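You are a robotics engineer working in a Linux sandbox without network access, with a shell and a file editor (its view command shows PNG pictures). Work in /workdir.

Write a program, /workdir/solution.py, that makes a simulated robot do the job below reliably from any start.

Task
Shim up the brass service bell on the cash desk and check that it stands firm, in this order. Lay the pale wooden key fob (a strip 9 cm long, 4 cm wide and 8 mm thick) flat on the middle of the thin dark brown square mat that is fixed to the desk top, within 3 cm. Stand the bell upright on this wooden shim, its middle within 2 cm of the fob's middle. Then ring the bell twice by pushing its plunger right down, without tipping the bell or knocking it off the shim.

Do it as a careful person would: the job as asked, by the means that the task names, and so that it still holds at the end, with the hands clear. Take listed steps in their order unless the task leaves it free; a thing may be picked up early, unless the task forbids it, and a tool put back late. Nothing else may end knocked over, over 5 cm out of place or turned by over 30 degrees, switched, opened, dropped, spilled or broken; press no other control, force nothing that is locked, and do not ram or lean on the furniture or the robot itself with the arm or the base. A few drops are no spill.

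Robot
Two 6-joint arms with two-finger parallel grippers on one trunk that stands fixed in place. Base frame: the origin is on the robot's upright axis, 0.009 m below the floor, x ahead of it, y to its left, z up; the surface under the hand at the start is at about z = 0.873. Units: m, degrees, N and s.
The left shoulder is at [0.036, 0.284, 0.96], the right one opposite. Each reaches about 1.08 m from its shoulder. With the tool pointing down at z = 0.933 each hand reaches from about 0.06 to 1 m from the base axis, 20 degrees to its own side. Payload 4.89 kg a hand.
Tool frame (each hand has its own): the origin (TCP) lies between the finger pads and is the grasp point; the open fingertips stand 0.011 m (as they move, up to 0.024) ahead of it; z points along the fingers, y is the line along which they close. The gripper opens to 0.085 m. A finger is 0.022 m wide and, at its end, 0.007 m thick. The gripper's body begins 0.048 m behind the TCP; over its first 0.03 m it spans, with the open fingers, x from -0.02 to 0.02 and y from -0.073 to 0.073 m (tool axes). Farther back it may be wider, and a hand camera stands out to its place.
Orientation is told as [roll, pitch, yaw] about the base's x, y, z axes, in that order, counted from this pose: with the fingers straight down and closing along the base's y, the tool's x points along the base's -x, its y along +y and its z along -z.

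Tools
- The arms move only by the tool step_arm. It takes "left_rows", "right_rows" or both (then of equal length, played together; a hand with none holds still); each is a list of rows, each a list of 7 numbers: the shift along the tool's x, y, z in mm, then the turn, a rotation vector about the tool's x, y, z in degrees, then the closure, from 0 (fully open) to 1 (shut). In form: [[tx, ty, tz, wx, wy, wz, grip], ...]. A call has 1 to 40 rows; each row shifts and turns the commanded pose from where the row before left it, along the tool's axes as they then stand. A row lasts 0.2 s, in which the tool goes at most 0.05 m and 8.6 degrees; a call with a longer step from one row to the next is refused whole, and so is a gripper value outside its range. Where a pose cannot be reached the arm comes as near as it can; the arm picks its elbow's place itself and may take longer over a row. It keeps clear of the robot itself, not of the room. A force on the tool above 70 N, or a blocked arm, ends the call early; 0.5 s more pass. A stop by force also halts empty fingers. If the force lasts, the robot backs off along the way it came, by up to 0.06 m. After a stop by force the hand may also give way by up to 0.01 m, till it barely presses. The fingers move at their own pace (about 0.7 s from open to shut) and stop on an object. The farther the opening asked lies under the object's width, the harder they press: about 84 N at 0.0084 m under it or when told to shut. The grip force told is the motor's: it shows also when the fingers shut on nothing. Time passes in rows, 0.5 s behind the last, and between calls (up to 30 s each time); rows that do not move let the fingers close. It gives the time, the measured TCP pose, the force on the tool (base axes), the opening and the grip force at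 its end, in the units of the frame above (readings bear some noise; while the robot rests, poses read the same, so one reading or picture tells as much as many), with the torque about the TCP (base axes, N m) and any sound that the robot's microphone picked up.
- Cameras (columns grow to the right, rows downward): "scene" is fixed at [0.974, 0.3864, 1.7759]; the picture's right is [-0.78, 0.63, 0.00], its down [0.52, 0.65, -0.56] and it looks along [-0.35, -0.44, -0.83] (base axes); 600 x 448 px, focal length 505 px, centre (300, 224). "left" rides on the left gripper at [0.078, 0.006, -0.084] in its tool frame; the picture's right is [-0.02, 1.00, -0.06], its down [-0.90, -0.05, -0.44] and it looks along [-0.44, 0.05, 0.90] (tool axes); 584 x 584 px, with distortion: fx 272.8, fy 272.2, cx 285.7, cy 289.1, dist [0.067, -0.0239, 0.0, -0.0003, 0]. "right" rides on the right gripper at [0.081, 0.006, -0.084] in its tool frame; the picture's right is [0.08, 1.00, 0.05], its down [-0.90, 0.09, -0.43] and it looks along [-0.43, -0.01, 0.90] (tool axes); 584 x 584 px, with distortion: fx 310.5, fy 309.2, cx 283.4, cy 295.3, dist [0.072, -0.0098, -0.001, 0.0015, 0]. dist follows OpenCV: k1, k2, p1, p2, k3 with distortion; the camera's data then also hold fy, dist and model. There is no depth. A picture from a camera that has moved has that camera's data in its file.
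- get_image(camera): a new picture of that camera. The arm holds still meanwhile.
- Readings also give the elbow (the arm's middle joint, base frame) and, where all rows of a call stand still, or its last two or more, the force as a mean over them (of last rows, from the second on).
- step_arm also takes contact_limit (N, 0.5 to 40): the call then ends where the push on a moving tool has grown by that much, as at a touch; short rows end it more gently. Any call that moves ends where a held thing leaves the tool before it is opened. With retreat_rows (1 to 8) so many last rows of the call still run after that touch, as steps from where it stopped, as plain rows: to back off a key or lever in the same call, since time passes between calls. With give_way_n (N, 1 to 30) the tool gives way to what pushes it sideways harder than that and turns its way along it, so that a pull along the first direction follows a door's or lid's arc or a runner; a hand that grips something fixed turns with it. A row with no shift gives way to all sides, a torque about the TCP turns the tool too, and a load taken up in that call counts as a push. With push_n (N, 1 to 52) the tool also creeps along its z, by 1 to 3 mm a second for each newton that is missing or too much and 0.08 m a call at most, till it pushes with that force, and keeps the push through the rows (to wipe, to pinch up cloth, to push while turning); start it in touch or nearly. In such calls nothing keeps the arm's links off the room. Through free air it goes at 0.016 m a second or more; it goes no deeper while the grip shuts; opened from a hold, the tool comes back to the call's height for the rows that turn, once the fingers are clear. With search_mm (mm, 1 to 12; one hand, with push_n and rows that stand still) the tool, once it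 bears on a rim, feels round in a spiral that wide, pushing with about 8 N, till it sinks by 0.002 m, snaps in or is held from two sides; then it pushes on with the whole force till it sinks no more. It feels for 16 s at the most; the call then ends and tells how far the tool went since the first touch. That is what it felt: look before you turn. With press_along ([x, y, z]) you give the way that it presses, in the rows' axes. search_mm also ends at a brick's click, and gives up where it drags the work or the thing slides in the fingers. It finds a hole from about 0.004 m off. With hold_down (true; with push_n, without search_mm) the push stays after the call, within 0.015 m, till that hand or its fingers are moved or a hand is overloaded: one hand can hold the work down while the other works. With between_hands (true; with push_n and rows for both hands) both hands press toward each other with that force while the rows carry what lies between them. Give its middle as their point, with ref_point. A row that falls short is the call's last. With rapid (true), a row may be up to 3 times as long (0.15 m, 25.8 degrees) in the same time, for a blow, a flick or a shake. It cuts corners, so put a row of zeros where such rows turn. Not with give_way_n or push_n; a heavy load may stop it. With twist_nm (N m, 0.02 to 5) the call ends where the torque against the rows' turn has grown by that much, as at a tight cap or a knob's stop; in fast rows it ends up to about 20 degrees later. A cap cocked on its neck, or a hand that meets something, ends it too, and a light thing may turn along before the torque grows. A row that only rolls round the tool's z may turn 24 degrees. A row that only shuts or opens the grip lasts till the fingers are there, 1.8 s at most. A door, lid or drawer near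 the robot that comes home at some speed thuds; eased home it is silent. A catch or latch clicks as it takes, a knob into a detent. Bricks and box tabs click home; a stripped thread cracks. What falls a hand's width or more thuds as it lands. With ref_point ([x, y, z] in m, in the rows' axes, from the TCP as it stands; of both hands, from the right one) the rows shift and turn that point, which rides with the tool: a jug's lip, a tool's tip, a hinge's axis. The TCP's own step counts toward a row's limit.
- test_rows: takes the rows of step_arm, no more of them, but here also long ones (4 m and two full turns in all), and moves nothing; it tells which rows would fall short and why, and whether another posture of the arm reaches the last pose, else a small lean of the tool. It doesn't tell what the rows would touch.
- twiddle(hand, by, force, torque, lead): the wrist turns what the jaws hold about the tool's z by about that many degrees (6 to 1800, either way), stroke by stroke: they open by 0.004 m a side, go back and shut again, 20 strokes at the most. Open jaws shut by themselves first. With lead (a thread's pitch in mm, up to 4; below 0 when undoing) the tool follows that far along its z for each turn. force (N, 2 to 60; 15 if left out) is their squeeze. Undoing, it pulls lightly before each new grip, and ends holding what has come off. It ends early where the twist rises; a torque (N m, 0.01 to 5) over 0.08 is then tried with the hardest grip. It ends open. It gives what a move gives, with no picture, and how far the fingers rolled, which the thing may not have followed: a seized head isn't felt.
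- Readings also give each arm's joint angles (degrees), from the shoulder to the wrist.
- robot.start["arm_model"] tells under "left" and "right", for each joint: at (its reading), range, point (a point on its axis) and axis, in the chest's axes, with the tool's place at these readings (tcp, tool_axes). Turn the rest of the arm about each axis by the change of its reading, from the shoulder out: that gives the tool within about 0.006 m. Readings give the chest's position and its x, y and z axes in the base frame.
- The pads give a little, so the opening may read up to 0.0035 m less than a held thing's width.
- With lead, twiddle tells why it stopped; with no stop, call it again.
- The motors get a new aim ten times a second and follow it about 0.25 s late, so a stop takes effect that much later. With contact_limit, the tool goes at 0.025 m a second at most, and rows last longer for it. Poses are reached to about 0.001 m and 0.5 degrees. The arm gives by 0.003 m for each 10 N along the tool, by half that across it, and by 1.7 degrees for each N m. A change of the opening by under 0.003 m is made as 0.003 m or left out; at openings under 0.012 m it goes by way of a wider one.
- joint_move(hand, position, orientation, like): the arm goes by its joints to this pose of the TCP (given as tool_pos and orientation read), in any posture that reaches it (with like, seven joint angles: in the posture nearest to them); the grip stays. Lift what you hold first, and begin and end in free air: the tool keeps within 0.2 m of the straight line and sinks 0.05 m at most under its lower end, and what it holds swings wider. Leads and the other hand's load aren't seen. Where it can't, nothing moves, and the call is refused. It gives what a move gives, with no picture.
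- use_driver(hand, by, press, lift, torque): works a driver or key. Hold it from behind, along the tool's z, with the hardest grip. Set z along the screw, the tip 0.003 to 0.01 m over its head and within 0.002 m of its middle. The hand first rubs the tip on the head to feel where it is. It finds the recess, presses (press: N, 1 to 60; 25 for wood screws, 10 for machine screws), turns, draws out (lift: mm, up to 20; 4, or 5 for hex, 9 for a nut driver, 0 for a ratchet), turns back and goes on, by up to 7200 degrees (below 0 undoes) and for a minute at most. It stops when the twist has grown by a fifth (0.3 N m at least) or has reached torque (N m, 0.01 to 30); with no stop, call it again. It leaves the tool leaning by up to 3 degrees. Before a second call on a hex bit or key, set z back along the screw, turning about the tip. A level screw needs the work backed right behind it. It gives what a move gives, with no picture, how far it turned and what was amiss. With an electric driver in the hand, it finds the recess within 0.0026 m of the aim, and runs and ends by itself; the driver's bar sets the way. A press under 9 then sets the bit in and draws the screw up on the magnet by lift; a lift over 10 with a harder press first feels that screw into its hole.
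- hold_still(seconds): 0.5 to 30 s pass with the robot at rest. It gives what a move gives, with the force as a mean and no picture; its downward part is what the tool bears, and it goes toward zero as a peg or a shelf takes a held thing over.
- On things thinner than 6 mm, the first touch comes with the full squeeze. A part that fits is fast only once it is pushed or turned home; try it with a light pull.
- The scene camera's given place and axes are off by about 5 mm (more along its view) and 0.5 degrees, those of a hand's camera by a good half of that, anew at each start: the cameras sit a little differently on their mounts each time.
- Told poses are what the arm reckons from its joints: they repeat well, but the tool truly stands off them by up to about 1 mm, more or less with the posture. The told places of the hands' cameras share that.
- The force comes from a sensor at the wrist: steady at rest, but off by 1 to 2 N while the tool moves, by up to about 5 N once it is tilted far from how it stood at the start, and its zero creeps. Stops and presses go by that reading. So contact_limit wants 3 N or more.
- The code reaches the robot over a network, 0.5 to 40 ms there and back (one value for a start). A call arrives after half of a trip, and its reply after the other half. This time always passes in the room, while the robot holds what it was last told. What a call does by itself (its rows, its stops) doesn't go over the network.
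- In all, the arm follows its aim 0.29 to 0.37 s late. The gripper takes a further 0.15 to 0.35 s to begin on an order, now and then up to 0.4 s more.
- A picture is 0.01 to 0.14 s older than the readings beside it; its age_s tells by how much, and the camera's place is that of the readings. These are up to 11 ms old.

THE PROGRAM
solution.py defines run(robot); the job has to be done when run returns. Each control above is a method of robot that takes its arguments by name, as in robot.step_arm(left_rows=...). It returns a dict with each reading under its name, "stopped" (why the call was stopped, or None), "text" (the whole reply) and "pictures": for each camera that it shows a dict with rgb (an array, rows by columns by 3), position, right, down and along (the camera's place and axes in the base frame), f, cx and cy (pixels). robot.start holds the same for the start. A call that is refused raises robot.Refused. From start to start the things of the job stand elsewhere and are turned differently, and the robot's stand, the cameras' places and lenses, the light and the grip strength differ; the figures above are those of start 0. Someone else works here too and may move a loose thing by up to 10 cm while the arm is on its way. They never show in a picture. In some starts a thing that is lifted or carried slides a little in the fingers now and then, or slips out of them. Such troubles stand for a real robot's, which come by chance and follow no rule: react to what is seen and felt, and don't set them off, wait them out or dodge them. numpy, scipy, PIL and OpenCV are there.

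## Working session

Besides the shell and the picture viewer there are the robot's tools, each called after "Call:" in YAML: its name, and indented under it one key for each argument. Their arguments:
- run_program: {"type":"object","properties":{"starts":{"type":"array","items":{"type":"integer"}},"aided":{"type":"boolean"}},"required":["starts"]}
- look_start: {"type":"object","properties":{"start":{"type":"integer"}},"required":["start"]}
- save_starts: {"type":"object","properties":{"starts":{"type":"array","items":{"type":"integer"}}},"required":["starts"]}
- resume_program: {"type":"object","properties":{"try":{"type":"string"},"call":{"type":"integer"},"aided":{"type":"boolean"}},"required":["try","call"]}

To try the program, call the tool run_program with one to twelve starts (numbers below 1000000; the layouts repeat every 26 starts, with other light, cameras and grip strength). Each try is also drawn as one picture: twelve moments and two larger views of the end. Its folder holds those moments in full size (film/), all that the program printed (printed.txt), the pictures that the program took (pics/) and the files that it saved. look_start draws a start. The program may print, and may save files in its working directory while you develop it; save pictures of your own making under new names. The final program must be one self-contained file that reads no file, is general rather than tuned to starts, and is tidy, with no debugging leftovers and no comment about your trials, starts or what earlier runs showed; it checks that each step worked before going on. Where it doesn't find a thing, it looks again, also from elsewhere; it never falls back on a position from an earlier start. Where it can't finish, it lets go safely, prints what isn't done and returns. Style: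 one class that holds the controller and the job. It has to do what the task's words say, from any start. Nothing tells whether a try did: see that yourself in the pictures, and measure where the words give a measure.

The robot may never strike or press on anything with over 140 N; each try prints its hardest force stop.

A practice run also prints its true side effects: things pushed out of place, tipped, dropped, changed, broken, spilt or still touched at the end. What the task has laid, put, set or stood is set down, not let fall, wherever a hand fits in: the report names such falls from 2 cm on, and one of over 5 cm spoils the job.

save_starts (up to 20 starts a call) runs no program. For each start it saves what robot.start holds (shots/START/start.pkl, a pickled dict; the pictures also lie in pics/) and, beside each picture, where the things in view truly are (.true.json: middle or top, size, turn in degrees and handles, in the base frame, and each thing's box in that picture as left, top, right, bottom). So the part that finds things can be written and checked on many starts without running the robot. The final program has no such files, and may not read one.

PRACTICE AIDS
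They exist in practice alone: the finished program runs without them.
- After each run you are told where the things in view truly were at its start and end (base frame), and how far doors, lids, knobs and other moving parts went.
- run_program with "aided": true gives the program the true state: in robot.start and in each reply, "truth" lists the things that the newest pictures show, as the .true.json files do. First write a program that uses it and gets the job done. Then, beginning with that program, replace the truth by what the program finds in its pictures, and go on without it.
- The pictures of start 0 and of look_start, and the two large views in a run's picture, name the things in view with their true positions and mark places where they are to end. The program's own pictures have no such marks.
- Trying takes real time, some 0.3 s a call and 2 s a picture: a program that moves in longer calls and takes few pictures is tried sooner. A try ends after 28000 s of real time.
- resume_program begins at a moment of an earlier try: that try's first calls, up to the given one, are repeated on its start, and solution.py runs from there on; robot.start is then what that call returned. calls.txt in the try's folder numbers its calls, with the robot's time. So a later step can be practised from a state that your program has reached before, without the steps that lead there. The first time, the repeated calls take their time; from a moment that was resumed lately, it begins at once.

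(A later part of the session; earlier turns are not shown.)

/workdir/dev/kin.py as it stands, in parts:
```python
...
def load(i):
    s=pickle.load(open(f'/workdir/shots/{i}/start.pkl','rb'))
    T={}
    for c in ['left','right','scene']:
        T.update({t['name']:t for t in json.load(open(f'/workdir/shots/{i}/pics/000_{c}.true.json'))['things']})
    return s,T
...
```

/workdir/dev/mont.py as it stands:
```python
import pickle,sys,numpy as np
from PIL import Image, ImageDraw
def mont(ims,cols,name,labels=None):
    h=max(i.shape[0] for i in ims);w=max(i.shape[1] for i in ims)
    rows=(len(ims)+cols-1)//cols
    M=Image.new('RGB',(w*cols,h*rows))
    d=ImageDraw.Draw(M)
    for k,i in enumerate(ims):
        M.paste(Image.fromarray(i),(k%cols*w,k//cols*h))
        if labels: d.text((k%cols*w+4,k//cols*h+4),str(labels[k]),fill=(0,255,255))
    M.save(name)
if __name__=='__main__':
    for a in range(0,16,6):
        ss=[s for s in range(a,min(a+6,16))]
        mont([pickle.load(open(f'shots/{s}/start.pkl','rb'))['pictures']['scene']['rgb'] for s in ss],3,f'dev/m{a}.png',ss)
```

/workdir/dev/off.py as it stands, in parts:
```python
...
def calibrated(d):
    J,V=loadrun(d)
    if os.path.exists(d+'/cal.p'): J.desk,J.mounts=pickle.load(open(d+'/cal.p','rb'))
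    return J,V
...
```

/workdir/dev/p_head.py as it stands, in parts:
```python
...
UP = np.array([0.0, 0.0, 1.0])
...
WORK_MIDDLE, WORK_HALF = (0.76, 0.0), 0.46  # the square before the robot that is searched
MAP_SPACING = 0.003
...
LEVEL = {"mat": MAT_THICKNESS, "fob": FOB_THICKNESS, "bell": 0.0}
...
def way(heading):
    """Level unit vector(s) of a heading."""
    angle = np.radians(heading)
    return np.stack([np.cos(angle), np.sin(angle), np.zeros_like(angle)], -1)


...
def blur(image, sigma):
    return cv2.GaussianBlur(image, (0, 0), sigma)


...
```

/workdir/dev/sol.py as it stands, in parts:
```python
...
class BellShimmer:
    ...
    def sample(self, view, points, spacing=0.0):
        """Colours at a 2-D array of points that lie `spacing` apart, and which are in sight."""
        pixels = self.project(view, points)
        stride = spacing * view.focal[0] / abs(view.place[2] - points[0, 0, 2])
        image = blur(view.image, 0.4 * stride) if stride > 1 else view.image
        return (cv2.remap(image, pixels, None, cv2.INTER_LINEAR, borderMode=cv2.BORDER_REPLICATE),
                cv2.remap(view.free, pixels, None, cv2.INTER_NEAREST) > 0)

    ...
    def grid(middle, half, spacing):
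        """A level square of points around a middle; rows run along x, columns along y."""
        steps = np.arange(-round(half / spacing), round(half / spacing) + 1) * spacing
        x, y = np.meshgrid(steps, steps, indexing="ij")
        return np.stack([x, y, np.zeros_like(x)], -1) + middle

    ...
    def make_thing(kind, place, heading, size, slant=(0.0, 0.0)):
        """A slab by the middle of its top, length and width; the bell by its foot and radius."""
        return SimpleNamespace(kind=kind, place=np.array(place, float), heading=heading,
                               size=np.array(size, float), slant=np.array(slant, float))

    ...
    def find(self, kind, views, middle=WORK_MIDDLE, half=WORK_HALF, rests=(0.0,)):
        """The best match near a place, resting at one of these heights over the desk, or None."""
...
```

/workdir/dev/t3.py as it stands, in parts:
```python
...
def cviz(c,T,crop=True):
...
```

```bash
cd /workdir/dev; cat p_map.py p_move.py
```

```text
    # ------------------------------------------------------------------ obstacles

    def map_clutter(self, views):
        """Heights of whatever stands on the desk: where the views agree above its level."""
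        heights = np.arange(-0.008, 0.105, 0.004)
        points = self.grid([*WORK_MIDDLE, self.desk], WORK_HALF, MAP_SPACING)
        agreement = []
        for height in heights:
            total = energy = count = 0
            for view in views:
                colours, seen = self.sample(view, points + UP * height, MAP_SPACING)
                seen = ndimage.binary_erosion(seen, iterations=2)
                pattern = np.tanh((colours - blur(colours, 1.2)) / 0.05) * seen[..., None]
                total, energy, count = total + pattern, energy + (pattern ** 2).sum(2), count + seen
            shared = blur((total ** 2).sum(2) - energy, 1.5) * (count > 2)
            agreement.append(shared / blur((count - 1) * (energy + 0.05 * count) + 0.3, 1.5))
        agreement = np.array(agreement)
        needed = np.maximum(agreement.max(0), np.maximum(agreement[2] + 0.1, 0.25))
        # The desk shows through clear things, so a strong peak high up counts even if it isn't the best.
        needed = np.where(heights[:, None, None] > 0.035, np.minimum(needed, 0.33), needed)
        agreement *= (agreement >= needed) & (agreement == ndimage.maximum_filter1d(agreement, 9, axis=0))
        height, sure = (heights[:, None, None] * (agreement > 0))[:-1].max(0), agreement.max(0)
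        height *= height > 0.01
        height = ndimage.median_filter(height, 3)
        labels, count = ndimage.label(height > 0)
        height *= ndimage.sum(sure - 0.25, labels, np.arange(count + 1))[labels] > 4
        for thing in self.things.values():
            offset = points - thing.place
            if thing.kind == "bell":
                height[np.hypot(offset[..., 0], offset[..., 1]) < thing.size[0] + 0.008] = 0
            else:
                local = offset @ way(thing.heading + np.array([0.0, 90.0])).T
                height[(abs(local) < thing.size / 2 + 0.005).all(2)] = 0
        disc = cv2.getStructuringElement(cv2.MORPH_ELLIPSE, (13, 13))
        return ndimage.grey_closing(ndimage.grey_opening(height, 2), footprint=disc)

    def obstacles(self, with_bell):
        """The clutter's heights within each margin, and the bell's too if it is in the way."""
        height = self.clutter
        if with_bell:
            bell = self.things["bell"]
            points = self.grid([*WORK_MIDDLE, bell.place[2]], WORK_HALF, MAP_SPACING)
            out = np.linalg.norm(points - bell.place, axis=2)
            height = np.maximum(height, PLUNGER_TOP * np.sqrt(np.maximum(bell.size[0] ** 2 - out ** 2, 0)))
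        return np.array([ndimage.maximum_filter(height + over * (height > 0), 2 * round(wide / MAP_SPACING) + 1)
                         for wide, over, _ in MARGINS])

    def depths(self, points, obstacles):
        """How deep points lie in the obstacles, for each margin."""
        cells = np.round((points[:, :2] - WORK_MIDDLE) / MAP_SPACING).astype(int) + len(self.clutter) // 2
        rows, cols = np.clip(cells, 0, len(self.clutter) - 1).T
        return obstacles[:, rows, cols] - np.maximum(points[:, 2] - self.desk, 0.002)

    def intrusion(self, points, obstacles):
        """A cost for how many of the points lie in the obstacles or in their margins."""
        inside = np.clip(self.depths(points, obstacles) / 0.01, 0, 1).sum(1)
        return np.sqrt(inside) @ [cost for *_, cost in MARGINS]

    def crowding(self, arm, pose, hand, obstacles):
        """The intrusion of hand and arm in a pose; endless if the hand can't take it and rise from it."""
        risen = self.posture(arm, moved(pose, CARRY_HEIGHT["bell"] * UP))
        if risen.spare < SPARE_REACH + 0.004 or abs(risen.roll) > ROLL_LIMIT:
            return np.inf
        points = [pose[:3] + hand @ tool_axes(*pose[3:]).T, self.posture(arm, pose).underside]
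        return self.intrusion(np.vstack(points), obstacles)

    # ------------------------------------------------------------------ arms

    def measured(self, hand):
        """The TCP's place and the tool's axes as last read."""
        turn = Rotation.from_euler("xyz", self.reading[hand + "_orientation"], degrees=True)
        return np.array(self.reading[hand + "_tool_pos"]), turn.as_matrix() * [-1, 1, -1]

    def sensed(self, name):
        return np.array(self.reading[f"{self.arm.hand}_{name}"])

    def measure_arm(self, hand):
        """An arm's dimensions, and the pose and opening that it is told to keep."""
        model = self.reading["arm_model"][hand]
        points, turns = np.array(model["point"]), np.array(model["axis"])
        place, axes = self.measured(hand)
        heading = self.reading[hand + "_orientation"][2] - 180.0 * SIDE[hand]
        return SimpleNamespace(
            hand=hand, side=SIDE[hand], shoulder=points[0] + self.reading["chest position"],
            upper=np.linalg.norm(np.cross(points[3] - points[1], turns[1])),
            fore=np.linalg.norm(np.cross(points[4] - points[3], turns[1])),
            offset=abs((points[5] - points[0]) @ turns[1]),
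            link=abs((points[6] - points[5]) @ turns[5]),
            tool=abs((model["tcp"] - points[5]) @ turns[6]),
            pose=np.r_[place, heading, 0.0], axes=axes, opening=JAW_OPEN)

    @staticmethod
    def posture(arm, pose):
        """How much further the arm could stretch in a pose, its wrist's roll, and its underside."""
        axes = tool_axes(*pose[3:])
        wrist = pose[:3] - arm.tool * axes[:, 2] - arm.shoulder
        skew = np.arcsin(min(arm.offset / np.hypot(*wrist[:2]), 1.0))
        bearing = np.degrees(np.arctan2(wrist[1], wrist[0]) + arm.side * skew)
        across = way(bearing + 90.0)
        link = np.cross(axes[:, 2], across)
        link /= np.linalg.norm(link)
        turn = np.degrees(np.arctan2(link @ axes[:, 1], link @ axes[:, 0]))
        turn += 360 * np.round((pose[3] - bearing - turn) / 360)
        inward = -arm.side * arm.offset * across
        end = wrist - arm.link * link - inward  # of the forearm
        span = np.linalg.norm(end)
        cosine = min((arm.upper ** 2 + span ** 2 - arm.fore ** 2) / (2 * arm.upper * span), 1.0)
        elbow = arm.upper * (cosine * end + np.sqrt(1 - cosine ** 2) * np.cross(end, across)) / span
        balls = ([(elbow + k * inward, 0.085) for k in (0.0, 0.6, 1.15)]
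                 + [(elbow + k * (end - elbow), 0.055) for k in (0.3, 0.55, 0.8)]
                 + [(end + k * inward, 0.055) for k in (-0.2, 0.25, 0.7)]
                 + [(end + inward - 0.03 * link, 0.055)])
        return SimpleNamespace(
            spare=arm.upper + arm.fore - span, roll=180 + arm.side * turn,
            underside=arm.shoulder + np.vstack([at + radius * BALL_UNDERSIDE for at, radius in balls]))

    def drawn_in(self, pose):
        """A pose, moved toward the shoulder if the arm is too short for it."""
        inward = (self.arm.shoulder - pose[:3]) * [1, 1, 0] / apart(self.arm.shoulder, pose)
        for _ in range(5):
            pose = moved(pose, inward * max(SPARE_REACH - self.posture(self.arm, pose).spare, 0.0))
        return pose

    def move(self, *goals, pace=0.04, rest=0, **options):
        """Go through poses in straight lines. Returns whether the robot stopped on the way."""
        arm, path = self.arm, [self.arm.pose]
        for goal in goals:
            change = goal - path[-1]
            count = max(np.linalg.norm(change[:3]) / pace, np.linalg.norm(change[3:]) / 6, 1)
            path += map(self.drawn_in, np.linspace(path[-1], goal, int(np.ceil(count)) + 1)[1:])
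        rows, closure = [], float(1 - arm.opening / JAW_OPEN)
        for before, pose in zip(path, path[1:]):
            turn = Rotation.from_matrix(arm.axes.T @ tool_axes(*pose[3:])).as_rotvec(degrees=True)
            shift = pose[:3] - before[:3]
            parts = int(max(np.linalg.norm(shift) / 0.048, np.linalg.norm(turn) / 8)) + 1
            for _ in range(parts):
                rows.append((np.r_[shift @ arm.axes * 1000, turn] / parts).tolist() + [closure])
                arm.axes = arm.axes @ Rotation.from_rotvec(turn / parts, degrees=True).as_matrix()
        arm.pose = path[-1]
        rows += [[0.0] * 6 + [closure]] * rest
        for first in range(0, len(rows), 40):
            self.reading = self.robot.step_arm(**{arm.hand + "_rows": rows[first:first + 40]}, **options)
            short = "out of reach" in self.reading["text"]
            if short or self.reading["stopped"]:
                self.adopt_pose()
                self.check_hold()
                if short:
                    raise RuntimeError("the arm fell short of a pose")
                if "contact_limit" not in options:
                    raise RuntimeError("the arm was " + self.reading["stopped"])
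                return True
        self.check_hold()
        return False

    def adopt_pose(self):
        """Go on from where the hand is rather than from where it was sent."""
        place, axes = self.measured(self.arm.hand)
        heading = np.degrees(np.arctan2(axes[0, 1], -axes[1, 1]))
        base, *_, roll = self.sensed("joint angles")
        heading += 360 * np.round((self.arm.side * (roll - base - 180) - heading) / 360)
        lean = np.degrees(np.arctan2(axes[2, 0], -axes[2, 2]))
        self.arm.pose, self.arm.axes = np.r_[place, heading, lean], axes

    def shift(self, offset, **options):
        return self.move(moved(self.arm.pose, offset), **options)

    def set_jaws(self, opening):
        if opening != self.arm.opening:
            self.arm.opening = opening
            self.move(rest=2)

    def check_hold(self):
        """Notice when the held thing has left the fingers, and open them lest they catch it askew."""
        held = self.held
        if held and (self.sensed("width") < held.width - 0.006 or self.sensed("finger_force") < 4):
            self.held, self.things[held.kind].place[:2] = None, self.arm.pose[:2]
            self.set_jaws(min(held.width + 0.012, JAW_OPEN))
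            raise RuntimeError(f"the {held.kind} slipped out of the fingers")

    def aloft(self, pose, height=TRAVEL_HEIGHT):
        return moved(pose, UP * (self.desk + height - pose[2]))

    def rise(self):
        if self.things and self.arm.pose[2] < self.desk + TRAVEL_HEIGHT - 0.002:
            self.move(self.aloft(self.arm.pose), pace=0.02)

    def travel(self, goal, pace=0.04):
        """Go over the things on the desk to a pose aloft, more upright during a wide turn."""
        self.rise()
        vias = []
        if abs(goal[3] - self.arm.pose[3]) > 170:
            middle = (self.arm.pose + goal)[:3] / 2
            middle[0] = min(middle[0], WORK_MIDDLE[0] - 0.1)
            vias = [np.r_[middle, pose[3], min(pose[4], 15.0)] for pose in (self.arm.pose, goal)]
        self.move(*vias, goal, pace=pace, rest=1)

    def go_to_post(self, post):
        x, y, heading, lean = post
        self.travel(np.array([x, y * self.arm.side, self.lookout_height, heading * self.arm.side, lean]))

    def use(self, arm):
        """Bring an arm to work, with the other one parked out of its way."""
        if arm is not self.arm:
            self.go_to_post(LOOKOUTS[0])
            self.go_to_post(PARK)
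            self.arm = arm
            self.go_to_post(LOOKOUTS[0])

    def tour(self):
        """Pictures of the whole desk from the working hand."""
        views = []
        for post in LOOKOUTS:
            self.go_to_post(post)
            views.append(self.look())
        return views
```

```bash
cd /workdir/dev; cat p_job.py; cat debug.py
```

```text
    # ------------------------------------------------------------------ planning

    def stances(self, arm, point, width, obstacles):
        """(cost, pose) for each way to bring the fingertips to a point from the robot's side.

        The hand always leans somewhat, which keeps wrist and camera off what stands beyond.
        """
        out = point - arm.shoulder
        bearing, hand = np.degrees(np.arctan2(out[1], out[0])), hand_points(JAW_OPEN)
        found = []
        for turn, lean in product((4, 12, 20, 28, 332, 340), range(24, 61, 3)):
            pose = tip_pose(point, bearing - arm.side * turn, lean, width)
            cost = self.crowding(arm, pose, hand, obstacles)
            if cost < np.inf:
                found.append((cost + ((lean - 24) / 10) ** 2 + min(abs(turn - 12) / 16, 4), pose))
        return sorted(found, key=lambda stance: stance[0])

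    def fob_grips(self, arm, obstacles):
        """(cost, pose, opening) for each way to take the fob by its long sides."""
        fob, found = self.things["fob"], []
        headings = fob.heading + np.arange(-540, 541, 180)
        for play in (0.022, 0.012):
            opening = fob.size[1] + play
            hand = hand_points(opening)
            for heading, lean, along in product(headings, range(0, 49, 6), (0, -0.014, 0.014)):
                point = fob.place - FOB_THICKNESS * UP + along * way(heading)
                pose = tip_pose(point, heading, lean, opening)
                cost = self.crowding(arm, pose, hand, obstacles)
                if cost < np.inf:
                    cost += 1.5 * (play < 0.02) + 2.0 * (along != 0) + self.misgiving(pose)
                    found.append((cost, pose, opening))
        return found

    def misgiving(self, pose):
        """A cost for repeating a grip that has failed."""
        return sum(8 * np.exp(-(((pose - bad) / [0.02, 0.02, 0.05, 25, 15]) ** 2).sum())
                   for bad in self.bad_grips)

    def plan_fob(self):
        """Take the fob to the mat or, if no one hand can, to where the other hand can go on."""
        fob, mat = self.things["fob"], self.things["mat"]
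        obstacles, plans = self.obstacles(with_bell=True), []
        stops = [(0.0, mat.place)]
        for share in (0.2, 0.4, 0.6):
            point = np.r_[fob.place[0] + share * (mat.place[0] - fob.place[0]), 0.5 * mat.place[1], self.desk]
            stops.append((60 + self.intrusion(self.grid(point, 0.05, 0.01).reshape(-1, 3), obstacles), point))
        for arm in self.arms.values():
            grips = self.fob_grips(arm, obstacles)
            for detour, point in stops:
                stances = self.stances(arm, point, fob.size[1], obstacles)[:24]
                for (cost, goal), (grip_cost, grip, opening) in product(stances, grips):
                    cost += grip_cost + detour + (((goal - grip)[3:] / [110, 16]) ** 2).sum()
                    plans.append(SimpleNamespace(cost=cost, arm=arm, grip=grip, opening=opening, goal=goal))
        footprint = np.array(list(product(np.linspace(-0.5, 0.5, 7), (-0.5, 0, 0.5)))) * fob.size
        footprint = footprint @ way(fob.heading + np.array([0.0, 90.0])) - FOB_THICKNESS * UP
        return self.best_routed(plans, fob, footprint, obstacles)

    def plan_bell(self):
        """Take the bell low on its side to just short of the fob, at one lean so that it stays upright."""
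        bell, fob = self.things["bell"], self.things["fob"]
        radius = self.first_seen["bell"].size[0]
        width = min(1.98 * radius, JAW_OPEN - 0.004)
        up_side = radius * np.interp(-width / 2 / radius, -BELL_PROFILE[1:, 0], BELL_PROFILE[1:, 1]) - 0.002
        obstacles, hand, plans = self.obstacles(with_bell=False), hand_points(JAW_OPEN), []
        for arm in self.arms.values():
            for cost, stance in self.stances(arm, fob.place + up_side * UP, width, obstacles)[:8]:
                for turn in range(-180, 181, 12):
                    grip = tip_pose(bell.place + up_side * UP, stance[3] + turn, stance[4], width)
                    extra = abs(turn) / 45 + 2 * (arm is not self.arm) + self.misgiving(grip)
                    plans.append(SimpleNamespace(
                        cost=cost + extra + self.crowding(arm, grip, hand, obstacles), arm=arm, grip=grip,
                        opening=JAW_OPEN, goal=moved(stance, -0.1 * way(stance[3]))))
        footprint = np.vstack([share * radius * way(np.arange(0.0, 360, 20)) for share in (0.5, 1.0)])
        return self.best_routed(plans, bell, footprint, obstacles)

    def best_routed(self, plans, thing, footprint, obstacles):
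        """The cheapest plan for which there is a route."""
        for plan in sorted(plans, key=lambda plan: plan.cost)[:30]:
            if plan.cost < np.inf:
                load = (thing.place + footprint - plan.grip[:3]) @ tool_axes(*plan.grip[3:])
                plan.route = self.route(plan, load, CARRY_HEIGHT[thing.kind], obstacles)
                if plan.route is not None:
                    return plan
        raise RuntimeError(f"no hand can take the {thing.kind} to its place")

    def route(self, plan, load, height, obstacles):
        """Poses that carry a load (points in tool axes) low, and round the clutter rather than over it."""
        change, hand = plan.goal - plan.grip, np.vstack([hand_points(plan.opening), load])
        shares = np.linspace(0, 1, int(max(np.linalg.norm(change[:3]) / 0.02, abs(change[3]) / 8)) + 2)
        best, best_cost = None, np.inf
        for bow, bend, haste in product(np.linspace(-0.3, 0.3, 9), (-0.1, 0.0, 0.1), (1.1, 2.5)):
            aside = bow * np.sin(np.pi * shares) + bend * np.sin(2 * np.pi * shares)
            poses = plan.grip + np.c_[np.outer(shares, change[:3]) + np.outer(aside, np.cross(UP, change[:3])),
                                      np.outer(np.minimum(haste * shares, 1), change[3:])]
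            points = [pose[:3] + hand @ tool_axes(*pose[3:]).T for pose in poses]
            depths = [max(self.depths(at, obstacles)[1].max() - LOW_CLUTTER, self.desk - at[:, 2].min())
                      for at in points]
            lifts = np.maximum(ndimage.maximum_filter1d(depths, 3) + height, 0.015)
            poses[:, 2] += lifts
            steps = np.linalg.norm(np.gradient(poses[:, :3], axis=0), axis=1)
            cost = steps @ [1 + 60 * lift + 0.5 * self.intrusion(at + lift * UP, obstacles)
                            + 0.1 * self.intrusion(at[-len(load):], obstacles) for at, lift in zip(points, lifts)]
            if cost < best_cost and all(self.posture(plan.arm, pose).spare > SPARE_REACH / 2 for pose in poses):
                best, best_cost = poses, cost
        return best

    # ------------------------------------------------------------------ the job

    def survey(self):
        """Look the desk over with every camera; find its height, the things and the clutter."""
        views = [self.look(hand) for hand in SIDE]
        for self.arm in self.arms.values():
            self.go_to_post(PARK)
        views += [self.look("scene")] + self.tour()
        self.use(self.arms["left"])
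        views += self.tour()
        self.desk = self.find_desk(views, self.lookout_height - np.arange(0.15, 0.5, 0.006))
        self.calibrate(views)
        found = {kind: self.find(kind, views) for kind in LEVEL}
        missing = [kind for kind in found if found[kind] is None]
        if missing:
            self.lookout_height = self.desk + 0.2 + (self.lookout_height - self.desk - 0.15) % 0.12
            raise RuntimeError("not found on the desk: " + ", ".join(missing))
        self.overview, self.first_seen = views, found
        self.things = {kind: self.make_thing(kind, thing.place, thing.heading, thing.size)
                       for kind, thing in found.items()}
        self.clutter = self.map_clutter(views)

    def two_looks(self, place):
        """Pictures of a place from two points above it."""
        out = place - self.arm.shoulder
        heading = np.degrees(np.arctan2(out[1], out[0])) - self.arm.side * 25
        views = []
        self.rise()
        self.set_jaws(JAW_OPEN)
        for back in (0.12, 0.04):
            self.travel(self.aloft(np.r_[place - back * way(heading), heading, 33.0], TRAVEL_HEIGHT + 0.01))
            views.append(self.look())
        return views

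    def locate(self, kind):
        """Find a thing afresh: first where it was last known, then over the whole desk."""
        place, rests = self.things[kind].place, (0.0, 0.012, 0.025, 0.04, 0.057)
        for arm in (None, self.arm, *self.arms.values()):
            if arm:
                self.use(arm)
                sighted = self.find(kind, self.tour() + [self.look("scene")], rests=rests)
                if sighted is None:
                    continue
                place = sighted.place
            thing = self.find(kind, self.two_looks(place), place, 0.14, rests)
            if thing:
                self.things[kind] = self.settled(thing)
                return self.things[kind]
        raise RuntimeError(f"the {kind} is nowhere to be seen")

    def settled(self, thing):
        """A thing fitted anew as resting flat on the desk, mat or fob, if it is about that high."""
        mat, fob = self.things["mat"], self.things["fob"]
        floor = mat.place[2] if apart(thing.place, mat.place) < mat.size[0] / 2 else self.desk
        if thing.kind == "bell" and apart(thing.place, fob.place) < fob.size[1] / 2:
            floor = fob.place[2]
        level = floor + LEVEL[thing.kind]
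        if thing.place[2] > level + (0.005 if thing.kind == "fob" else 0.009):
            return thing
        flat = self.make_thing(thing.kind, [*thing.place[:2], level], thing.heading, thing.size)
        return self.fit(flat, thing.views, reach=0.005)

    def stays(self, kind):
        """Look where a thing is that the hand is making for, and return how far it is off."""
        known = self.things[kind]
        seen = self.confirm(known, self.look())
        if seen is None:
            raise RuntimeError(f"the {kind} is not where it was")
        self.things[kind] = seen
        if apart(seen.place, known.place) > 0.008 or abs((seen.heading - known.heading + 90) % 180 - 90) > 8:
            raise RuntimeError(f"the {kind} has moved")
        return seen.place - known.place

    def reach_for(self, kind, plan, hover):
        """Bring the open jaws to just over a thing, looking on the way. Returns the corrected grip."""
        self.use(plan.arm)
        self.travel(self.aloft(plan.grip))
        self.set_jaws(JAW_OPEN)
        grip = moved(plan.grip, self.stays(kind))
        self.set_jaws(plan.opening)
        if self.move(moved(grip, hover * UP), pace=0.01, rest=1, contact_limit=5):
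            self.bad_grips.append(plan.grip)
            raise RuntimeError(f"the hand met something on its way to the {kind}")
        self.adopt_pose()
        return moved(grip, self.stays(kind))

    def lower_jaws(self, kind, grip, beyond):
        """Let the open fingers down beside a thing, feeling for what is under them."""
        self.move(moved(grip, -beyond * UP), pace=0.002, rest=1, contact_limit=4)
        if self.sensed("tool_pos")[2] > grip[2] + min(0.0035 + 0.001 * len(self.bad_grips), 0.008):
            self.bad_grips.append(grip)
            raise RuntimeError(f"the fingers did not get down beside the {kind}")

    def grasp(self, kind, plan, width, squeeze):
        """Shut the jaws and check by their opening that they hold the thing squarely."""
        self.set_jaws(width - squeeze)
        opening = float(self.sensed("width"))
        if abs(opening - width) > 0.8 * squeeze or self.sensed("finger_force") < 4:
            self.bad_grips.append(plan.grip)
            self.set_jaws(plan.opening)
            raise RuntimeError(f"the jaws did not get the {kind}")
        self.held = SimpleNamespace(kind=kind, width=opening)

    def release(self):
        """Open the jaws and draw them off what they have set down."""
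        width, self.held = self.held.width, None
        self.set_jaws(min(width + 0.025, JAW_OPEN))
        self.shift(0.02 * UP - 0.015 * self.arm.axes[:, 2], pace=0.01)

    def lay_fob(self):
        plan, width = self.plan_fob(), self.first_seen["fob"].size[1]
        grip = self.reach_for("fob", plan, 0.025)
        self.lower_jaws("fob", grip, 0.008)
        swing = (fingertip(width) - fingertip(plan.opening)) * np.cos(np.radians(grip[4]))
        self.shift((swing + 0.0008) * UP)
        self.grasp("fob", plan, width, 0.006)

        fob = self.things["fob"]
        pinch = self.arm.pose[:3] - tip_pose(np.zeros(3), *grip[3:], width)[:3]
        goal = moved(plan.goal, way(plan.goal[3]) * ((pinch - fob.place) @ way(grip[3])))
        self.move(plan.route[0], pace=0.015)
        self.move(*plan.route[1:], np.r_[goal[:2], plan.route[-1][2:]], pace=0.025, rest=1)
        self.move(moved(goal, -0.008 * UP), pace=0.003, contact_limit=5)
        if self.arm.pose[2] > goal[2] + 0.005:
            # It has touched with one end first; pressed on, it pivots flat between the pads.
            self.move(moved(goal, -0.03 * UP), pace=0.003, contact_limit=24)
        fob.place[:2] = self.arm.pose[:2]
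        self.release()
        self.fob_laid = self.lies_right(self.locate("fob"))
        if not self.fob_laid:
            raise RuntimeError("the fob does not lie on the middle of the mat yet")

    def lies_right(self, fob):
        mat = self.things["mat"]
        return fob.place[2] < mat.place[2] + FOB_THICKNESS + 0.001 and apart(fob.place, mat.place) < FOB_TOLERANCE

    def stand_bell(self):
        plan = self.plan_bell()
        self.lower_jaws("bell", self.reach_for("bell", plan, 0.04), 0.0)
        self.stays("bell")
        self.grasp("bell", plan, min(1.93 * self.first_seen["bell"].size[0], JAW_OPEN - 0.005), 0.01)
        bell = self.things["bell"]
        in_hand = bell.place - self.sensed("tool_pos")
        in_hand = Rotation.from_euler("z", (plan.goal - plan.grip)[3], degrees=True).apply(in_hand)

        self.move(plan.route[0], pace=0.008)
        self.move(*plan.route[1:], pace=0.022, rest=1)
        fob = self.confirm(self.things["fob"], self.look())
        if fob is None or not self.lies_right(fob):
            farthest = np.argmax([apart(pose, self.things["mat"].place) for pose in plan.route])
            self.fob_laid = False
            self.move(*plan.route[farthest:][::-1], pace=0.022)
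            raise RuntimeError("the fob is no longer seen on the middle of the mat")
        self.things["fob"] = fob

        self.shift((fob.place - self.sensed("tool_pos") - in_hand) * [1, 1, 0], pace=0.02, rest=1)
        bell.place = self.sensed("tool_pos") + in_hand
        seen = self.confirm(bell, self.look()) or bell
        self.shift((fob.place - seen.place) * [1, 1, 0], pace=0.005)
        if not self.shift(UP * (fob.place[2] - bell.place[2] - 0.014), pace=0.002, contact_limit=5):
            raise RuntimeError("the bell did not come to rest on the fob")
        self.release()
        self.bell_stood = self.stands_right(self.locate("bell"))
        if not self.bell_stood:
            raise RuntimeError("the bell does not stand on the middle of the fob yet")

    def stands_right(self, bell):
        fob = self.things["fob"]
        return bell.place[2] < fob.place[2] + 0.001 and apart(bell.place, fob.place) < BELL_TOLERANCE

    def ring_bell(self):
        """Ring with the shut fingertips, and see afterwards that the bell has stayed on the shim."""
        top = self.things["bell"].place + PLUNGER_TOP * self.first_seen["bell"].size[0] * UP
        stances = self.stances(self.arm, top, 0.0, self.obstacles(with_bell=False))
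        if not stances:
            raise RuntimeError("the plunger is out of reach")
        touch = stances[0][1]
        self.travel(self.aloft(touch))
        self.move(moved(touch, 0.03 * UP), pace=0.02, rest=1)
        touch = moved(touch, self.stays("bell"))
        self.set_jaws(0.0)
        while self.rings < RINGS:
            self.move(moved(touch, 0.008 * UP), pace=0.008, rest=1)
            self.adopt_pose()
            rang = self.push_plunger(touch)
            self.rings += rang
            self.move(moved(touch, 0.015 * UP), pace=0.008)
            if not rang:
                raise RuntimeError("the bell did not ring")
        if not self.stands_right(self.locate("bell")):
            raise RuntimeError("the bell has left the shim")

    def push_plunger(self, touch):
        """One stroke, deepened until the bell has sounded and the plunger gives no further."""
        idle, bottom = self.sensed("force")[2], moved(touch, -PLUNGER_TRAVEL * UP)
        self.move(bottom, moved(bottom, -RING_FORCE * ARM_GIVE * UP), pace=0.003, rest=2)
        heard = "click" in self.reading["text"]
        for _ in range(12):
            height = self.sensed("tool_pos")[2]
            self.shift(-5 * ARM_GIVE * UP, rest=2)
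            heard = heard or "click" in self.reading["text"]
            force, sank = self.sensed("force")[2] - idle, height - self.sensed("tool_pos")[2]
            if heard and force > RING_FORCE and sank < 0.0005:
                return True
            if force > RING_FORCE_LIMIT or height < bottom[2] - 0.007:
                break
        return heard

    def recover(self):
        """Set down what is held, get the hand clear and see anew how things stand.

        What has slipped never counts as placed, wherever it has landed.
        """
        self.let_go()
        if not self.things:
            return
        if self.fob_laid:
            bell = self.locate("bell")
            if self.bell_stood and self.stands_right(bell):
                return
            self.bell_stood, self.rings = False, 0
            if apart(bell.place, self.things["fob"].place) < 0.1:
                return  # the bell hides the fob, which is checked once the bell is lifted
        self.fob_laid = self.lies_right(self.locate("fob")) and self.fob_laid

    def let_go(self):
        if self.held:
            self.things[self.held.kind].place[:2] = self.arm.pose[:2]
            self.move(self.aloft(self.arm.pose, 0.0), pace=0.004, contact_limit=5)
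            self.release()
        self.rise()

    def steps_left(self):
        steps = (("find the things", self.survey, self.things),
                 ("lay the fob on the mat", self.lay_fob, self.fob_laid),
                 ("stand the bell on the fob", self.stand_bell, self.bell_stood),
                 ("ring the bell twice", self.ring_bell, self.rings >= RINGS))
        return [(name, step) for name, step, done in steps if not done]

    def run(self):
        mishaps, upset = 0, False
        while (upset or self.steps_left()) and mishaps < MAX_MISHAPS:
            try:
                (self.recover if upset else self.steps_left()[0][1])()
                upset = False
            except (RuntimeError, self.robot.Refused) as trouble:
                print(f"Trouble: {trouble}.")
                mishaps, upset = mishaps + 1, True
        try:
            self.let_go()
            self.go_to_post(LOOKOUTS[0])
        except (RuntimeError, self.robot.Refused) as trouble:
            print(f"Trouble in clearing the hand: {trouble}.")
        left = [name for name, _ in self.steps_left()] or ["check the result"] * upset
        print("Not done: " + "; ".join(left) + "." if left else "Done: the bell is shimmed and has rung twice.")


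def run(robot):
    BellShimmer(robot).run()


import pickle as _pk, time as _time
np.set_printoptions(precision=4, suppress=True, linewidth=200)
_LOG = open('log.txt', 'w')
def _log(*a):
    _LOG.write(' '.join(map(str, a)) + '\n'); _LOG.flush()
_print = print
def print(*a):
    _log('!!', *a); _print(*a)
_N = {'mat': 'label deactivator pad', 'fob': 'wooden key fob', 'bell': 'service bell'}
class _Robot:
    def __init__(s, r):
        s.r = r; s.start = r.start; s.Refused = r.Refused; s.T = {}; s.n = 0; s.calls = 0; s.last = r.start; s.upd(r.start)
        _pk.dump(r.start, open('start.pkl', 'wb'))
    def upd(s, r):
        tr = r.get('truth')
        if isinstance(tr, dict): tr = tr.get('things')
        for t in tr or []: s.T[t['name']] = t
    def step_arm(s, **k):
        r = s.last = s.r.step_arm(**k); s.upd(r); s.calls += 1; h = 'left' if 'left_rows' in k else 'right'
        extra = [l[:150] for l in r['text'].split('\n') if not l.startswith(('left_', 'right_', 'chest', 'time_s', 'left joints', 'right joints', 'hardest'))]
        tr = [(n[0], s.T[m]['centre'], s.T[m]['tilt']) for n, m in _N.items() if n != 'mat' and m in s.T]
        _log(f"  c{s.calls} t{r['time_s']} {h[0]} n{len(k[h + '_rows'])}", r[h + '_tool_pos'], np.round(s.job.arm.pose[3:]), 'F', r[h + '_force'], 'w', r[h + '_width'], r[h + '_finger_force'], 'q', r[h + '_joint angles'][3::3], *tr, s.T.get('service bell plunger', {}).get('now', ''), *extra)
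        return r
    def get_image(s, camera):
        r = s.r.get_image(camera=camera); s.upd(r); s.calls += 1
        _pk.dump(dict(pic=r['pictures'][camera], cam=camera, T=s.T, tag='', desk=s.job.desk, mounts=s.job.mounts, read={k: v for k, v in s.last.items() if k not in ('pictures', 'truth')}), open(f'v{s.n:02d}.pkl', 'wb'))
        _log(f'  c{s.calls} pic v{s.n:02d}', camera); s.n += 1
        return r
class _Debug(BellShimmer):
    def _say(s, what, kind, t):
        if t is None: return _log(what, kind, 'NONE')
        T = s.robot.T.get(_N[kind]); e = ''
        if T: e = np.round((t.place - (T['top'] if kind == 'mat' else [*T['centre'][:2], T['foot_top_z'][kind == 'fob']])) * 1000, 1)
        _log(what, kind, t.place, round(float(t.heading)), np.round(t.size * 1000, 1), f's{t.support:.2f} n{len(t.views)}', np.round(np.median([s.traits(t, v) for v in t.views], 0), 2), 'err', e)
    def find(s, kind, *a, **k):
        t = super().find(kind, *a, **k); s._say('find', kind, t); return t
    def confirm(s, th, *a, **k):
        t = super().confirm(th, *a, **k); s._say('confirm', th.kind, t); return t
    def calibrate(s, v):
        super().calibrate(v); _log('cal', round(s.desk, 4), *[np.round(m * 1000, 1) for m in s.mounts.values()])
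        _pk.dump((s.desk, s.mounts), open('cal.p', 'wb'))
    def map_clutter(s, v):
        c = super().map_clutter(v); np.save('clutter.npy', c.astype(np.float16)); return c
    def best_routed(s, plans, thing, *a):
        p = super().best_routed(plans, thing, *a)
        _log('plan', thing.kind, p.arm.hand, f'cost {p.cost:.1f}', 'grip', p.grip[3:].round(), 'goal', p.goal[3:].round(), 'open', round(p.opening, 3), 'lift', ((p.route[::2, 2] - p.grip[2]) * 1000).astype(int)); return p
def run(robot):
    r = _Robot(robot); r.job = _Debug(r); r.job.run(); _log('cpu', _time.process_time())
```

```bash
cd /workdir/dev; cat t6.py; echo ------; cat t3.py; echo -----; cat off.py; cat mv.py; cat lg.sh; ls ../runs
```

```text
from off import *
from t3 import cviz
np.set_printoptions(precision=3)
ims=[];L=[]
ds=sum([sorted(glob.glob('/workdir/runs/'+a)) for a in sys.argv[1:]],[])
for d in ds:
    J,V=calibrated(d);vs=V[3:16] if os.path.exists(d+'/start.pkl') else V[1:8]
    J.first_seen={k:J.find(k,vs) for k in LEVEL};J.things={k:J.make_thing(k,t.place,t.heading,t.size) for k,t in J.first_seen.items()}
    J.clutter=J.map_clutter(vs);t=time.time();p=J.plan_fob();t1=time.time();J.arm=p.arm
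    J.things['fob'].place=J.things['mat'].place+UP*.008;b=J.plan_bell()
    im=cviz(J.clutter,vs[-1].T).copy()
    out=[]
    for q,col in((p,(255,200,0)),(b,(255,0,255))):
        out+=['|',q.arm.hand,f'{q.cost:.1f}',q.grip[3:].round(),q.goal[3:].round(),round(q.opening,3),((q.route[::2,2]-q.grip[2])*100).round().astype(int)]
        px=(((q.route[:,:2]-WORK_MIDDLE)/MAP_SPACING+len(J.clutter)//2+.5)*3-60)[:,::-1].astype(np.int32);cv2.polylines(im,[px],False,col,2)
    print(d.split('start')[-1],f'{t1-t:.1f} {time.time()-t1:.1f}',*out);ims.append(cv2.resize(im,None,fx=.6,fy=.6,interpolation=cv2.INTER_AREA));L.append(d[14:])
mont(ims,min(4,len(ims)),'show.png',L)
------
from off import *
def cviz(c,T,crop=True):
    im=cv2.applyColorMap(np.clip(c.astype(np.float32)/0.1*255,0,255).astype(np.uint8),cv2.COLORMAP_JET)[...,::-1].copy();im[c==0]=30
    S=3;im=cv2.resize(im,None,fx=S,fy=S,interpolation=cv2.INTER_NEAREST)
    for n,t in T.items():
        if 'size' in t and 'centre' in t and 'yaw' in t and t['size'][2]>.004:
            a,b=way(t['yaw'])[:2]*t['size'][0]/2,way(t['yaw']+90.)[:2]*t['size'][1]/2;p=np.array(t['centre'][:2])+np.array([a+b,a-b,-a-b,b-a])
            px=(((p-WORK_MIDDLE)/MAP_SPACING+len(c)//2+.5)*S)[:,::-1].astype(np.int32)
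            cv2.polylines(im,[px],True,(255,255,255),1);cv2.putText(im,f"{t['size'][2]*1000:.0f}",tuple(map(int,px.max(0))),0,.4,(255,255,255))
    return im[60:680,60:760]
if __name__=='__main__':
    ims=[];L=[]
    for a in sys.argv[1:]:
      for d in sorted(glob.glob(f'/workdir/runs/{a}*')):
        T=pickle.load(open(d+'/v12.pkl','rb'))['T'];ims.append(cviz(np.load(d+'/clutter.npy'),T));L.append(d[14:])
    mont(ims,min(3,len(ims)),'show.png',L)
-----
import sys,pickle,glob,time,os,numpy as np,cv2
sys.path.insert(0,'/workdir/dev')
from mont import mont
from types import SimpleNamespace
np.set_printoptions(precision=1,suppress=True,linewidth=200)
src=''.join(open(f'/workdir/dev/{p}.py').read() for p in ['p_head','p_cam','p_find','p_map','p_move','p_job'] if os.path.exists(f'/workdir/dev/{p}.py'))
open('/workdir/dev/sol.py','w').write(src)
from sol import *
def loadrun(d,n=99):
    st=int(d.split('start')[-1])
    start=pickle.load(open(d+'/start.pkl' if os.path.exists(d+'/start.pkl') else f'/workdir/shots/{st}/start.pkl','rb'))
    J=BellShimmer(SimpleNamespace(start=start))
    V=[J.make_view(c,p) for c,p in start['pictures'].items()]
    for v,p in zip(V,start['pictures'].values()): v.rgb=p['rgb'];v.tag='start'
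    for f in sorted(glob.glob(d+'/v*.pkl'))[:n]:
        k=pickle.load(open(f,'rb'));J.reading=k['read'];v=J.make_view(k['cam'],k['pic']);v.T=k['T'];v.tag=k['tag'];v.rgb=k['pic']['rgb'];v.k=k;V.append(v)
    for v in V[:3]: v.T=V[3].T
    return J,V
def calibrated(d):
    J,V=loadrun(d)
    if os.path.exists(d+'/cal.p'): J.desk,J.mounts=pickle.load(open(d+'/cal.p','rb'))
    return J,V
RUNS=sorted(glob.glob('/workdir/runs/00[45]_*'))
import pickle,glob,sys,numpy as np
for d in sorted(glob.glob('/workdir/runs/'+sys.argv[1])):
    prev=None
    for f in sorted(glob.glob(d+'/v*.pkl'),key=lambda f:int(f.split('/v')[-1][:-4])):
        T=pickle.load(open(f,'rb'))['T']
        for n,t in T.items():
            if prev and n in prev and 'centre' in t and not any(w in n for w in('fob','bell','lid','sungl')):
                m=np.linalg.norm(np.array(t['centre'])-prev[n]['centre'])
                if m>.0018: print(d[14:],f[-7:-4],n,round(m*1000),t.get('yaw',0)-prev[n].get('yaw',0))
        prev=T
# lg.sh run [from-call]: the log without survey moves
for d in /workdir/runs/$1; do echo "== $d"; sed -n '/^cal/,$p' $d/log.txt | grep -v ' pic v' | sed -e 's/stopped in row/STOP/; s/(\(left\|right\) hand).*//; s/, /,/g' | grep -E "${2:-.}" | cut -c1-${3:-190}; done
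002_start0
003_start0
003_start13
004_start13
004_start7
005_start1
005_start10
005_start12
005_start14
005_start15
005_start3
005_start5
005_start6
005_start8
006_start0
006_start1
007_start0
007_start1
007_start13
007_start7
008_start0
008_start12
008_start13
008_start15
008_start3
008_start8
```

```bash
cd /workdir/dev; cat > t11.py <<'E'
from off import *
from t3 import cviz
def raw(d):
    f='/tmp/raw_'+d.split('/')[-1]+'.pkl'
    if os.path.exists(f): return pickle.load(open(f,'rb'))
    J,V=calibrated(d);views=V[3:16]
    J.first_seen={k:J.find(k,views) for k in LEVEL};things={k:J.make_thing(k,t.place,t.heading,t.size) for k,t in J.first_seen.items()}
    heights = np.arange(-0.008, 0.105, 0.004)
    points = J.grid([*WORK_MIDDLE, J.desk], WORK_HALF, MAP_SPACING)
    A=[];C=[]
    for height in heights:
        total = energy = count = 0
        for view in views:
            colours, seen = J.sample(view, points + UP * height, MAP_SPACING)
            seen = ndimage.binary_erosion(seen, iterations=2)
            pattern = np.tanh((colours - blur(colours, 1.2)) / 0.05) * seen[..., None]
            total, energy, count = total + pattern, energy + (pattern ** 2).sum(2), count + seen
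        shared = blur((total ** 2).sum(2) - energy, 1.5) * (count > 2)
        A.append(shared / blur((count - 1) * (energy + 0.05 * count) + 0.3, 1.5));C.append(count)
    r=(np.array(A,np.float32),np.array(C,np.uint8),heights,points,things,views[-1].T);pickle.dump(r,open(f,'wb'));return r
def fin(r,luck=1.6,op=2,size=4):
    agreement,C,heights,points,things,T=r;agreement=agreement.copy()
    floor=np.maximum(0.25,luck/np.maximum(C,1))
    needed = np.maximum(agreement.max(0), agreement[2] + 0.1)
    needed = np.maximum(np.where(heights[:, None, None] > 0.035, np.minimum(needed, floor+0.08), needed),floor)
    peak=(agreement >= needed) & (agreement == ndimage.maximum_filter1d(agreement, 9, axis=0))
    height, sure = (heights[:, None, None] * peak)[:-1].max(0), (peak*(agreement-floor)).max(0)
    height *= height > 0.01
    height = ndimage.median_filter(height, 3)
    for thing in things.values():
        offset = points - thing.place
        if thing.kind == "bell":
            height[np.hypot(offset[..., 0], offset[..., 1]) < thing.size[0] + 0.008] = 0
        else:
            local = offset @ way(thing.heading + np.array([0.0, 90.0])).T
            height[(abs(local) < thing.size / 2 + 0.005).all(2)] = 0
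    labels, count = ndimage.label(height > 0)
    height *= ndimage.sum(sure, labels, np.arange(count + 1))[labels] > size
    disc = cv2.getStructuringElement(cv2.MORPH_ELLIPSE, (13, 13))
    return ndimage.grey_closing(ndimage.grey_opening(height, op), footprint=disc)
if __name__=='__main__':
    ds=sum([sorted(glob.glob('/workdir/runs/'+a)) for a in sys.argv[2:]],[]);ims=[];L=[]
    for d in ds:
        r=raw(d);ims.append(cv2.resize(cviz(fin(r,**eval(sys.argv[1])),r[-1]),None,fx=.7,fy=.7,interpolation=cv2.INTER_AREA));L.append(d[14:])
    mont(ims,3,'show.png',L)
E
python3 t11.py '{}' '008*'
```

```text
(no output)
```

View /workdir/dev/show.png

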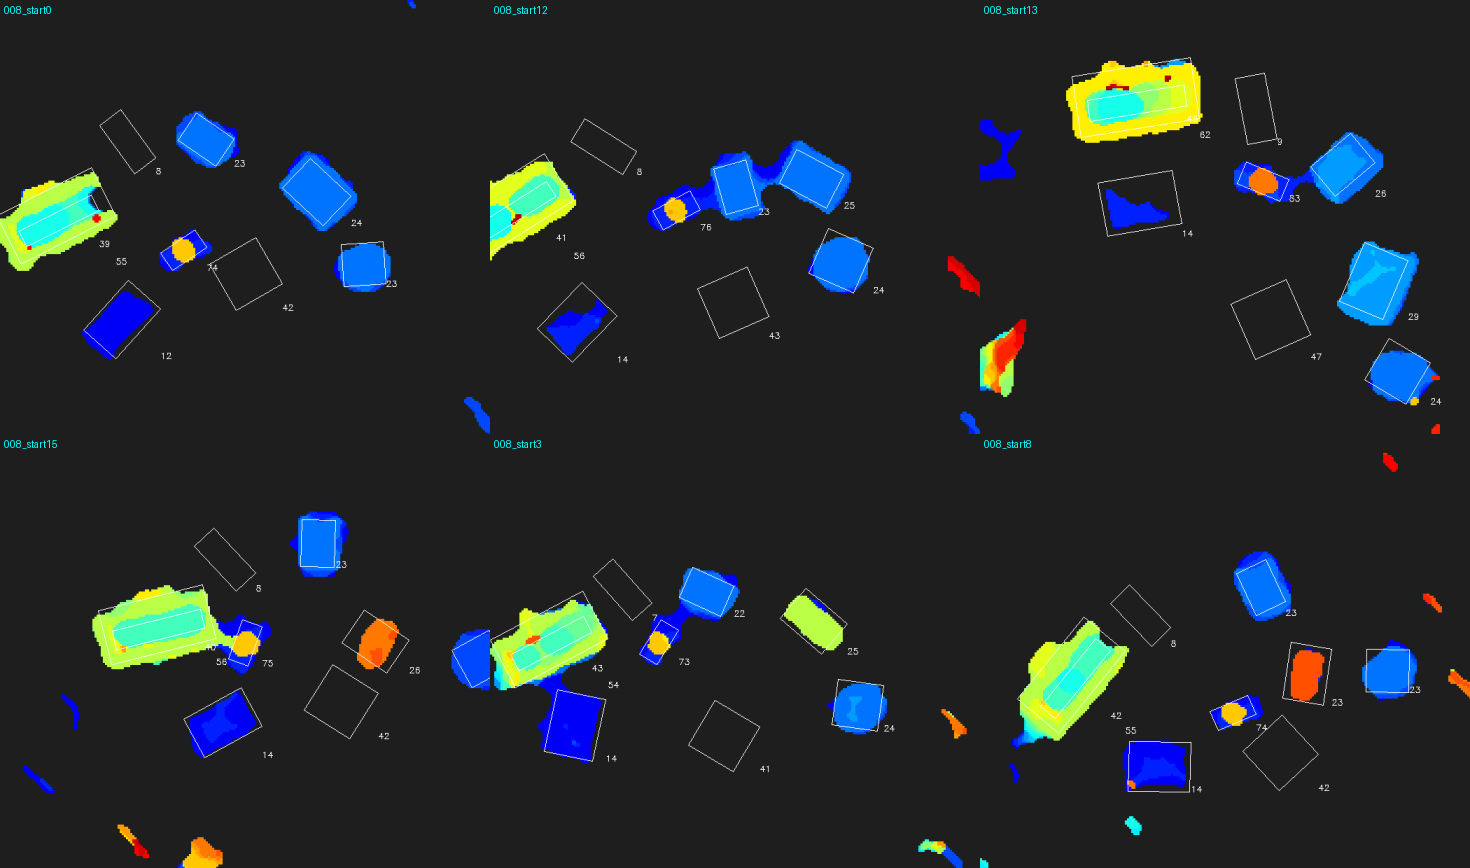

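```bash
cd /workdir/dev; python3 - <<'E'
s=open('p_map.py').read()
a=s.index('    def map_clutter'); b=s.index('    def obstacles')
new='''    def agreement(self, views, points):
        """How well the views' patterns agree on a grid, and how much of that may be chance."""
        total = energy = count = 0
        for view in views:
            colours, seen = self.sample(view, points, MAP_SPACING)
            seen = ndimage.binary_erosion(seen, iterations=2)
            pattern = np.tanh((colours - blur(colours, 1.2)) / 0.05) * seen[..., None]
            total, energy, count = total + pattern, energy + (pattern ** 2).sum(2), count + seen
        shared = blur((total ** 2).sum(2) - energy, 1.5) * (count > 2)
        return (shared / blur((count - 1) * (energy + 0.05 * count) + 0.3, 1.5),
                np.maximum(1.8 / np.maximum(count, 1), 0.25))

    def map_clutter(self, views):
        """Heights of whatever stands on the desk: where the views agree above its level."""
        levels = np.arange(-0.008, 0.105, 0.004)
        points = self.grid([*WORK_MIDDLE, self.desk], WORK_HALF, MAP_SPACING)
        score, chance = np.swapaxes([self.agreement(views, points + UP * z) for z in levels], 0, 1)
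        levels = levels[:, None, None]
        needed = np.maximum(score.max(0), score[2] + 0.1)
        # The desk shows through clear things, so a strong peak high up needn't be the best one.
        needed = np.where(levels > 0.035, np.minimum(needed, chance + 0.08), needed)
        peak = score >= np.max([needed, chance, ndimage.maximum_filter1d(score, 9, axis=0)], 0)
        height = ndimage.median_filter((levels * peak * (levels > 0.01))[:-1].max(0), 3)
        for thing in self.things.values():
            offset = (points - thing.place) @ way(thing.heading + np.array([0.0, 90.0])).T
            if thing.kind == "bell":
                height[np.linalg.norm(offset, axis=2) < thing.size[0] + 0.008] = 0
            else:
                height[(abs(offset) < thing.size / 2 + 0.005).all(2)] = 0
        labels, count = ndimage.label(height > 0)
        evidence = ndimage.sum((peak * (score - chance)).max(0), labels, np.arange(count + 1))
        height = ndimage.grey_opening(height * (evidence[labels] > 4), 3)
        disc = cv2.getStructuringElement(cv2.MORPH_ELLIPSE, (13, 13))
        return ndimage.grey_closing(height, footprint=disc)

'''
open('p_map.py','w').write(s[:a]+new+s[b:])
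E
python3 t6.py '008*' '007_start1' '007_start7'
```

```text
0 0.7 0.3 | right 1.3 [36. 30.] [39. 27.] 0.058 [5 6 6 6 6 7 9 9 8 7 4 4 4] | left 3.1 [-84.  24.] [-36.  24.] 0.085 [3 3 3 3 3 3]
12 0.7 0.3 | left 1.5 [-122.   30.] [-35.  27.] 0.059 [4 9 9 5 4 4 4 5 6 4 4 4 4] | left 0.1 [-35.  27.] [-35.  27.] 0.085 [2 3 3 3 3]
13 0.7 0.2 | right 13.5 [191.  24.] [25. 45.] 0.063 [ 6 10 10  7  6  6  6  6  6  6  6  6  6  6] | right 10.4 [73. 48.] [25. 48.] 0.085 [2 3 3 3 3]
15 0.7 0.4 | left 6.2 [-137.    0.] [-27.  24.] 0.06 [5 6 6 6 7 8 9 9 9 9 7 7 7] | left 3.5 [-183.   24.] [-27.  24.] 0.085 [2 3 3 3 3 3 3 3 3 3 3]
3 0.7 0.2 | right 3.1 [42. 36.] [38. 30.] 0.048 [10 10 10 10  7  5  5  5  5  5  5  5] | right 0.8 [38. 33.] [38. 33.] 0.085 [2 3 3 3]
8 0.8 0.3 | left 9.6 [-136.    6.] [-30.  24.] 0.049 [9 9 9 5 5 5 5 5 5 5 6 6 6] | left 3.2 [-126.   27.] [-30.  27.] 0.085 [3 3 3 3 3 3 3]
1 0.8 0.3 | right 11.3 [172.  36.] [32. 27.] 0.052 [9 9 7 6 5 5 5 5 5 5 5 5 5] | right 0.9 [32. 27.] [32. 27.] 0.085 [3 3 3 3 3 3]
7 0.7 0.2 | left 9.9 [-125.   24.] [-33.  45.] 0.058 [4 7 6 5 6 6 6 7 7 7 6 6 6] | left 5.2 [-37.  45.] [-25.  45.] 0.085 [3 3 3 3 3]
```

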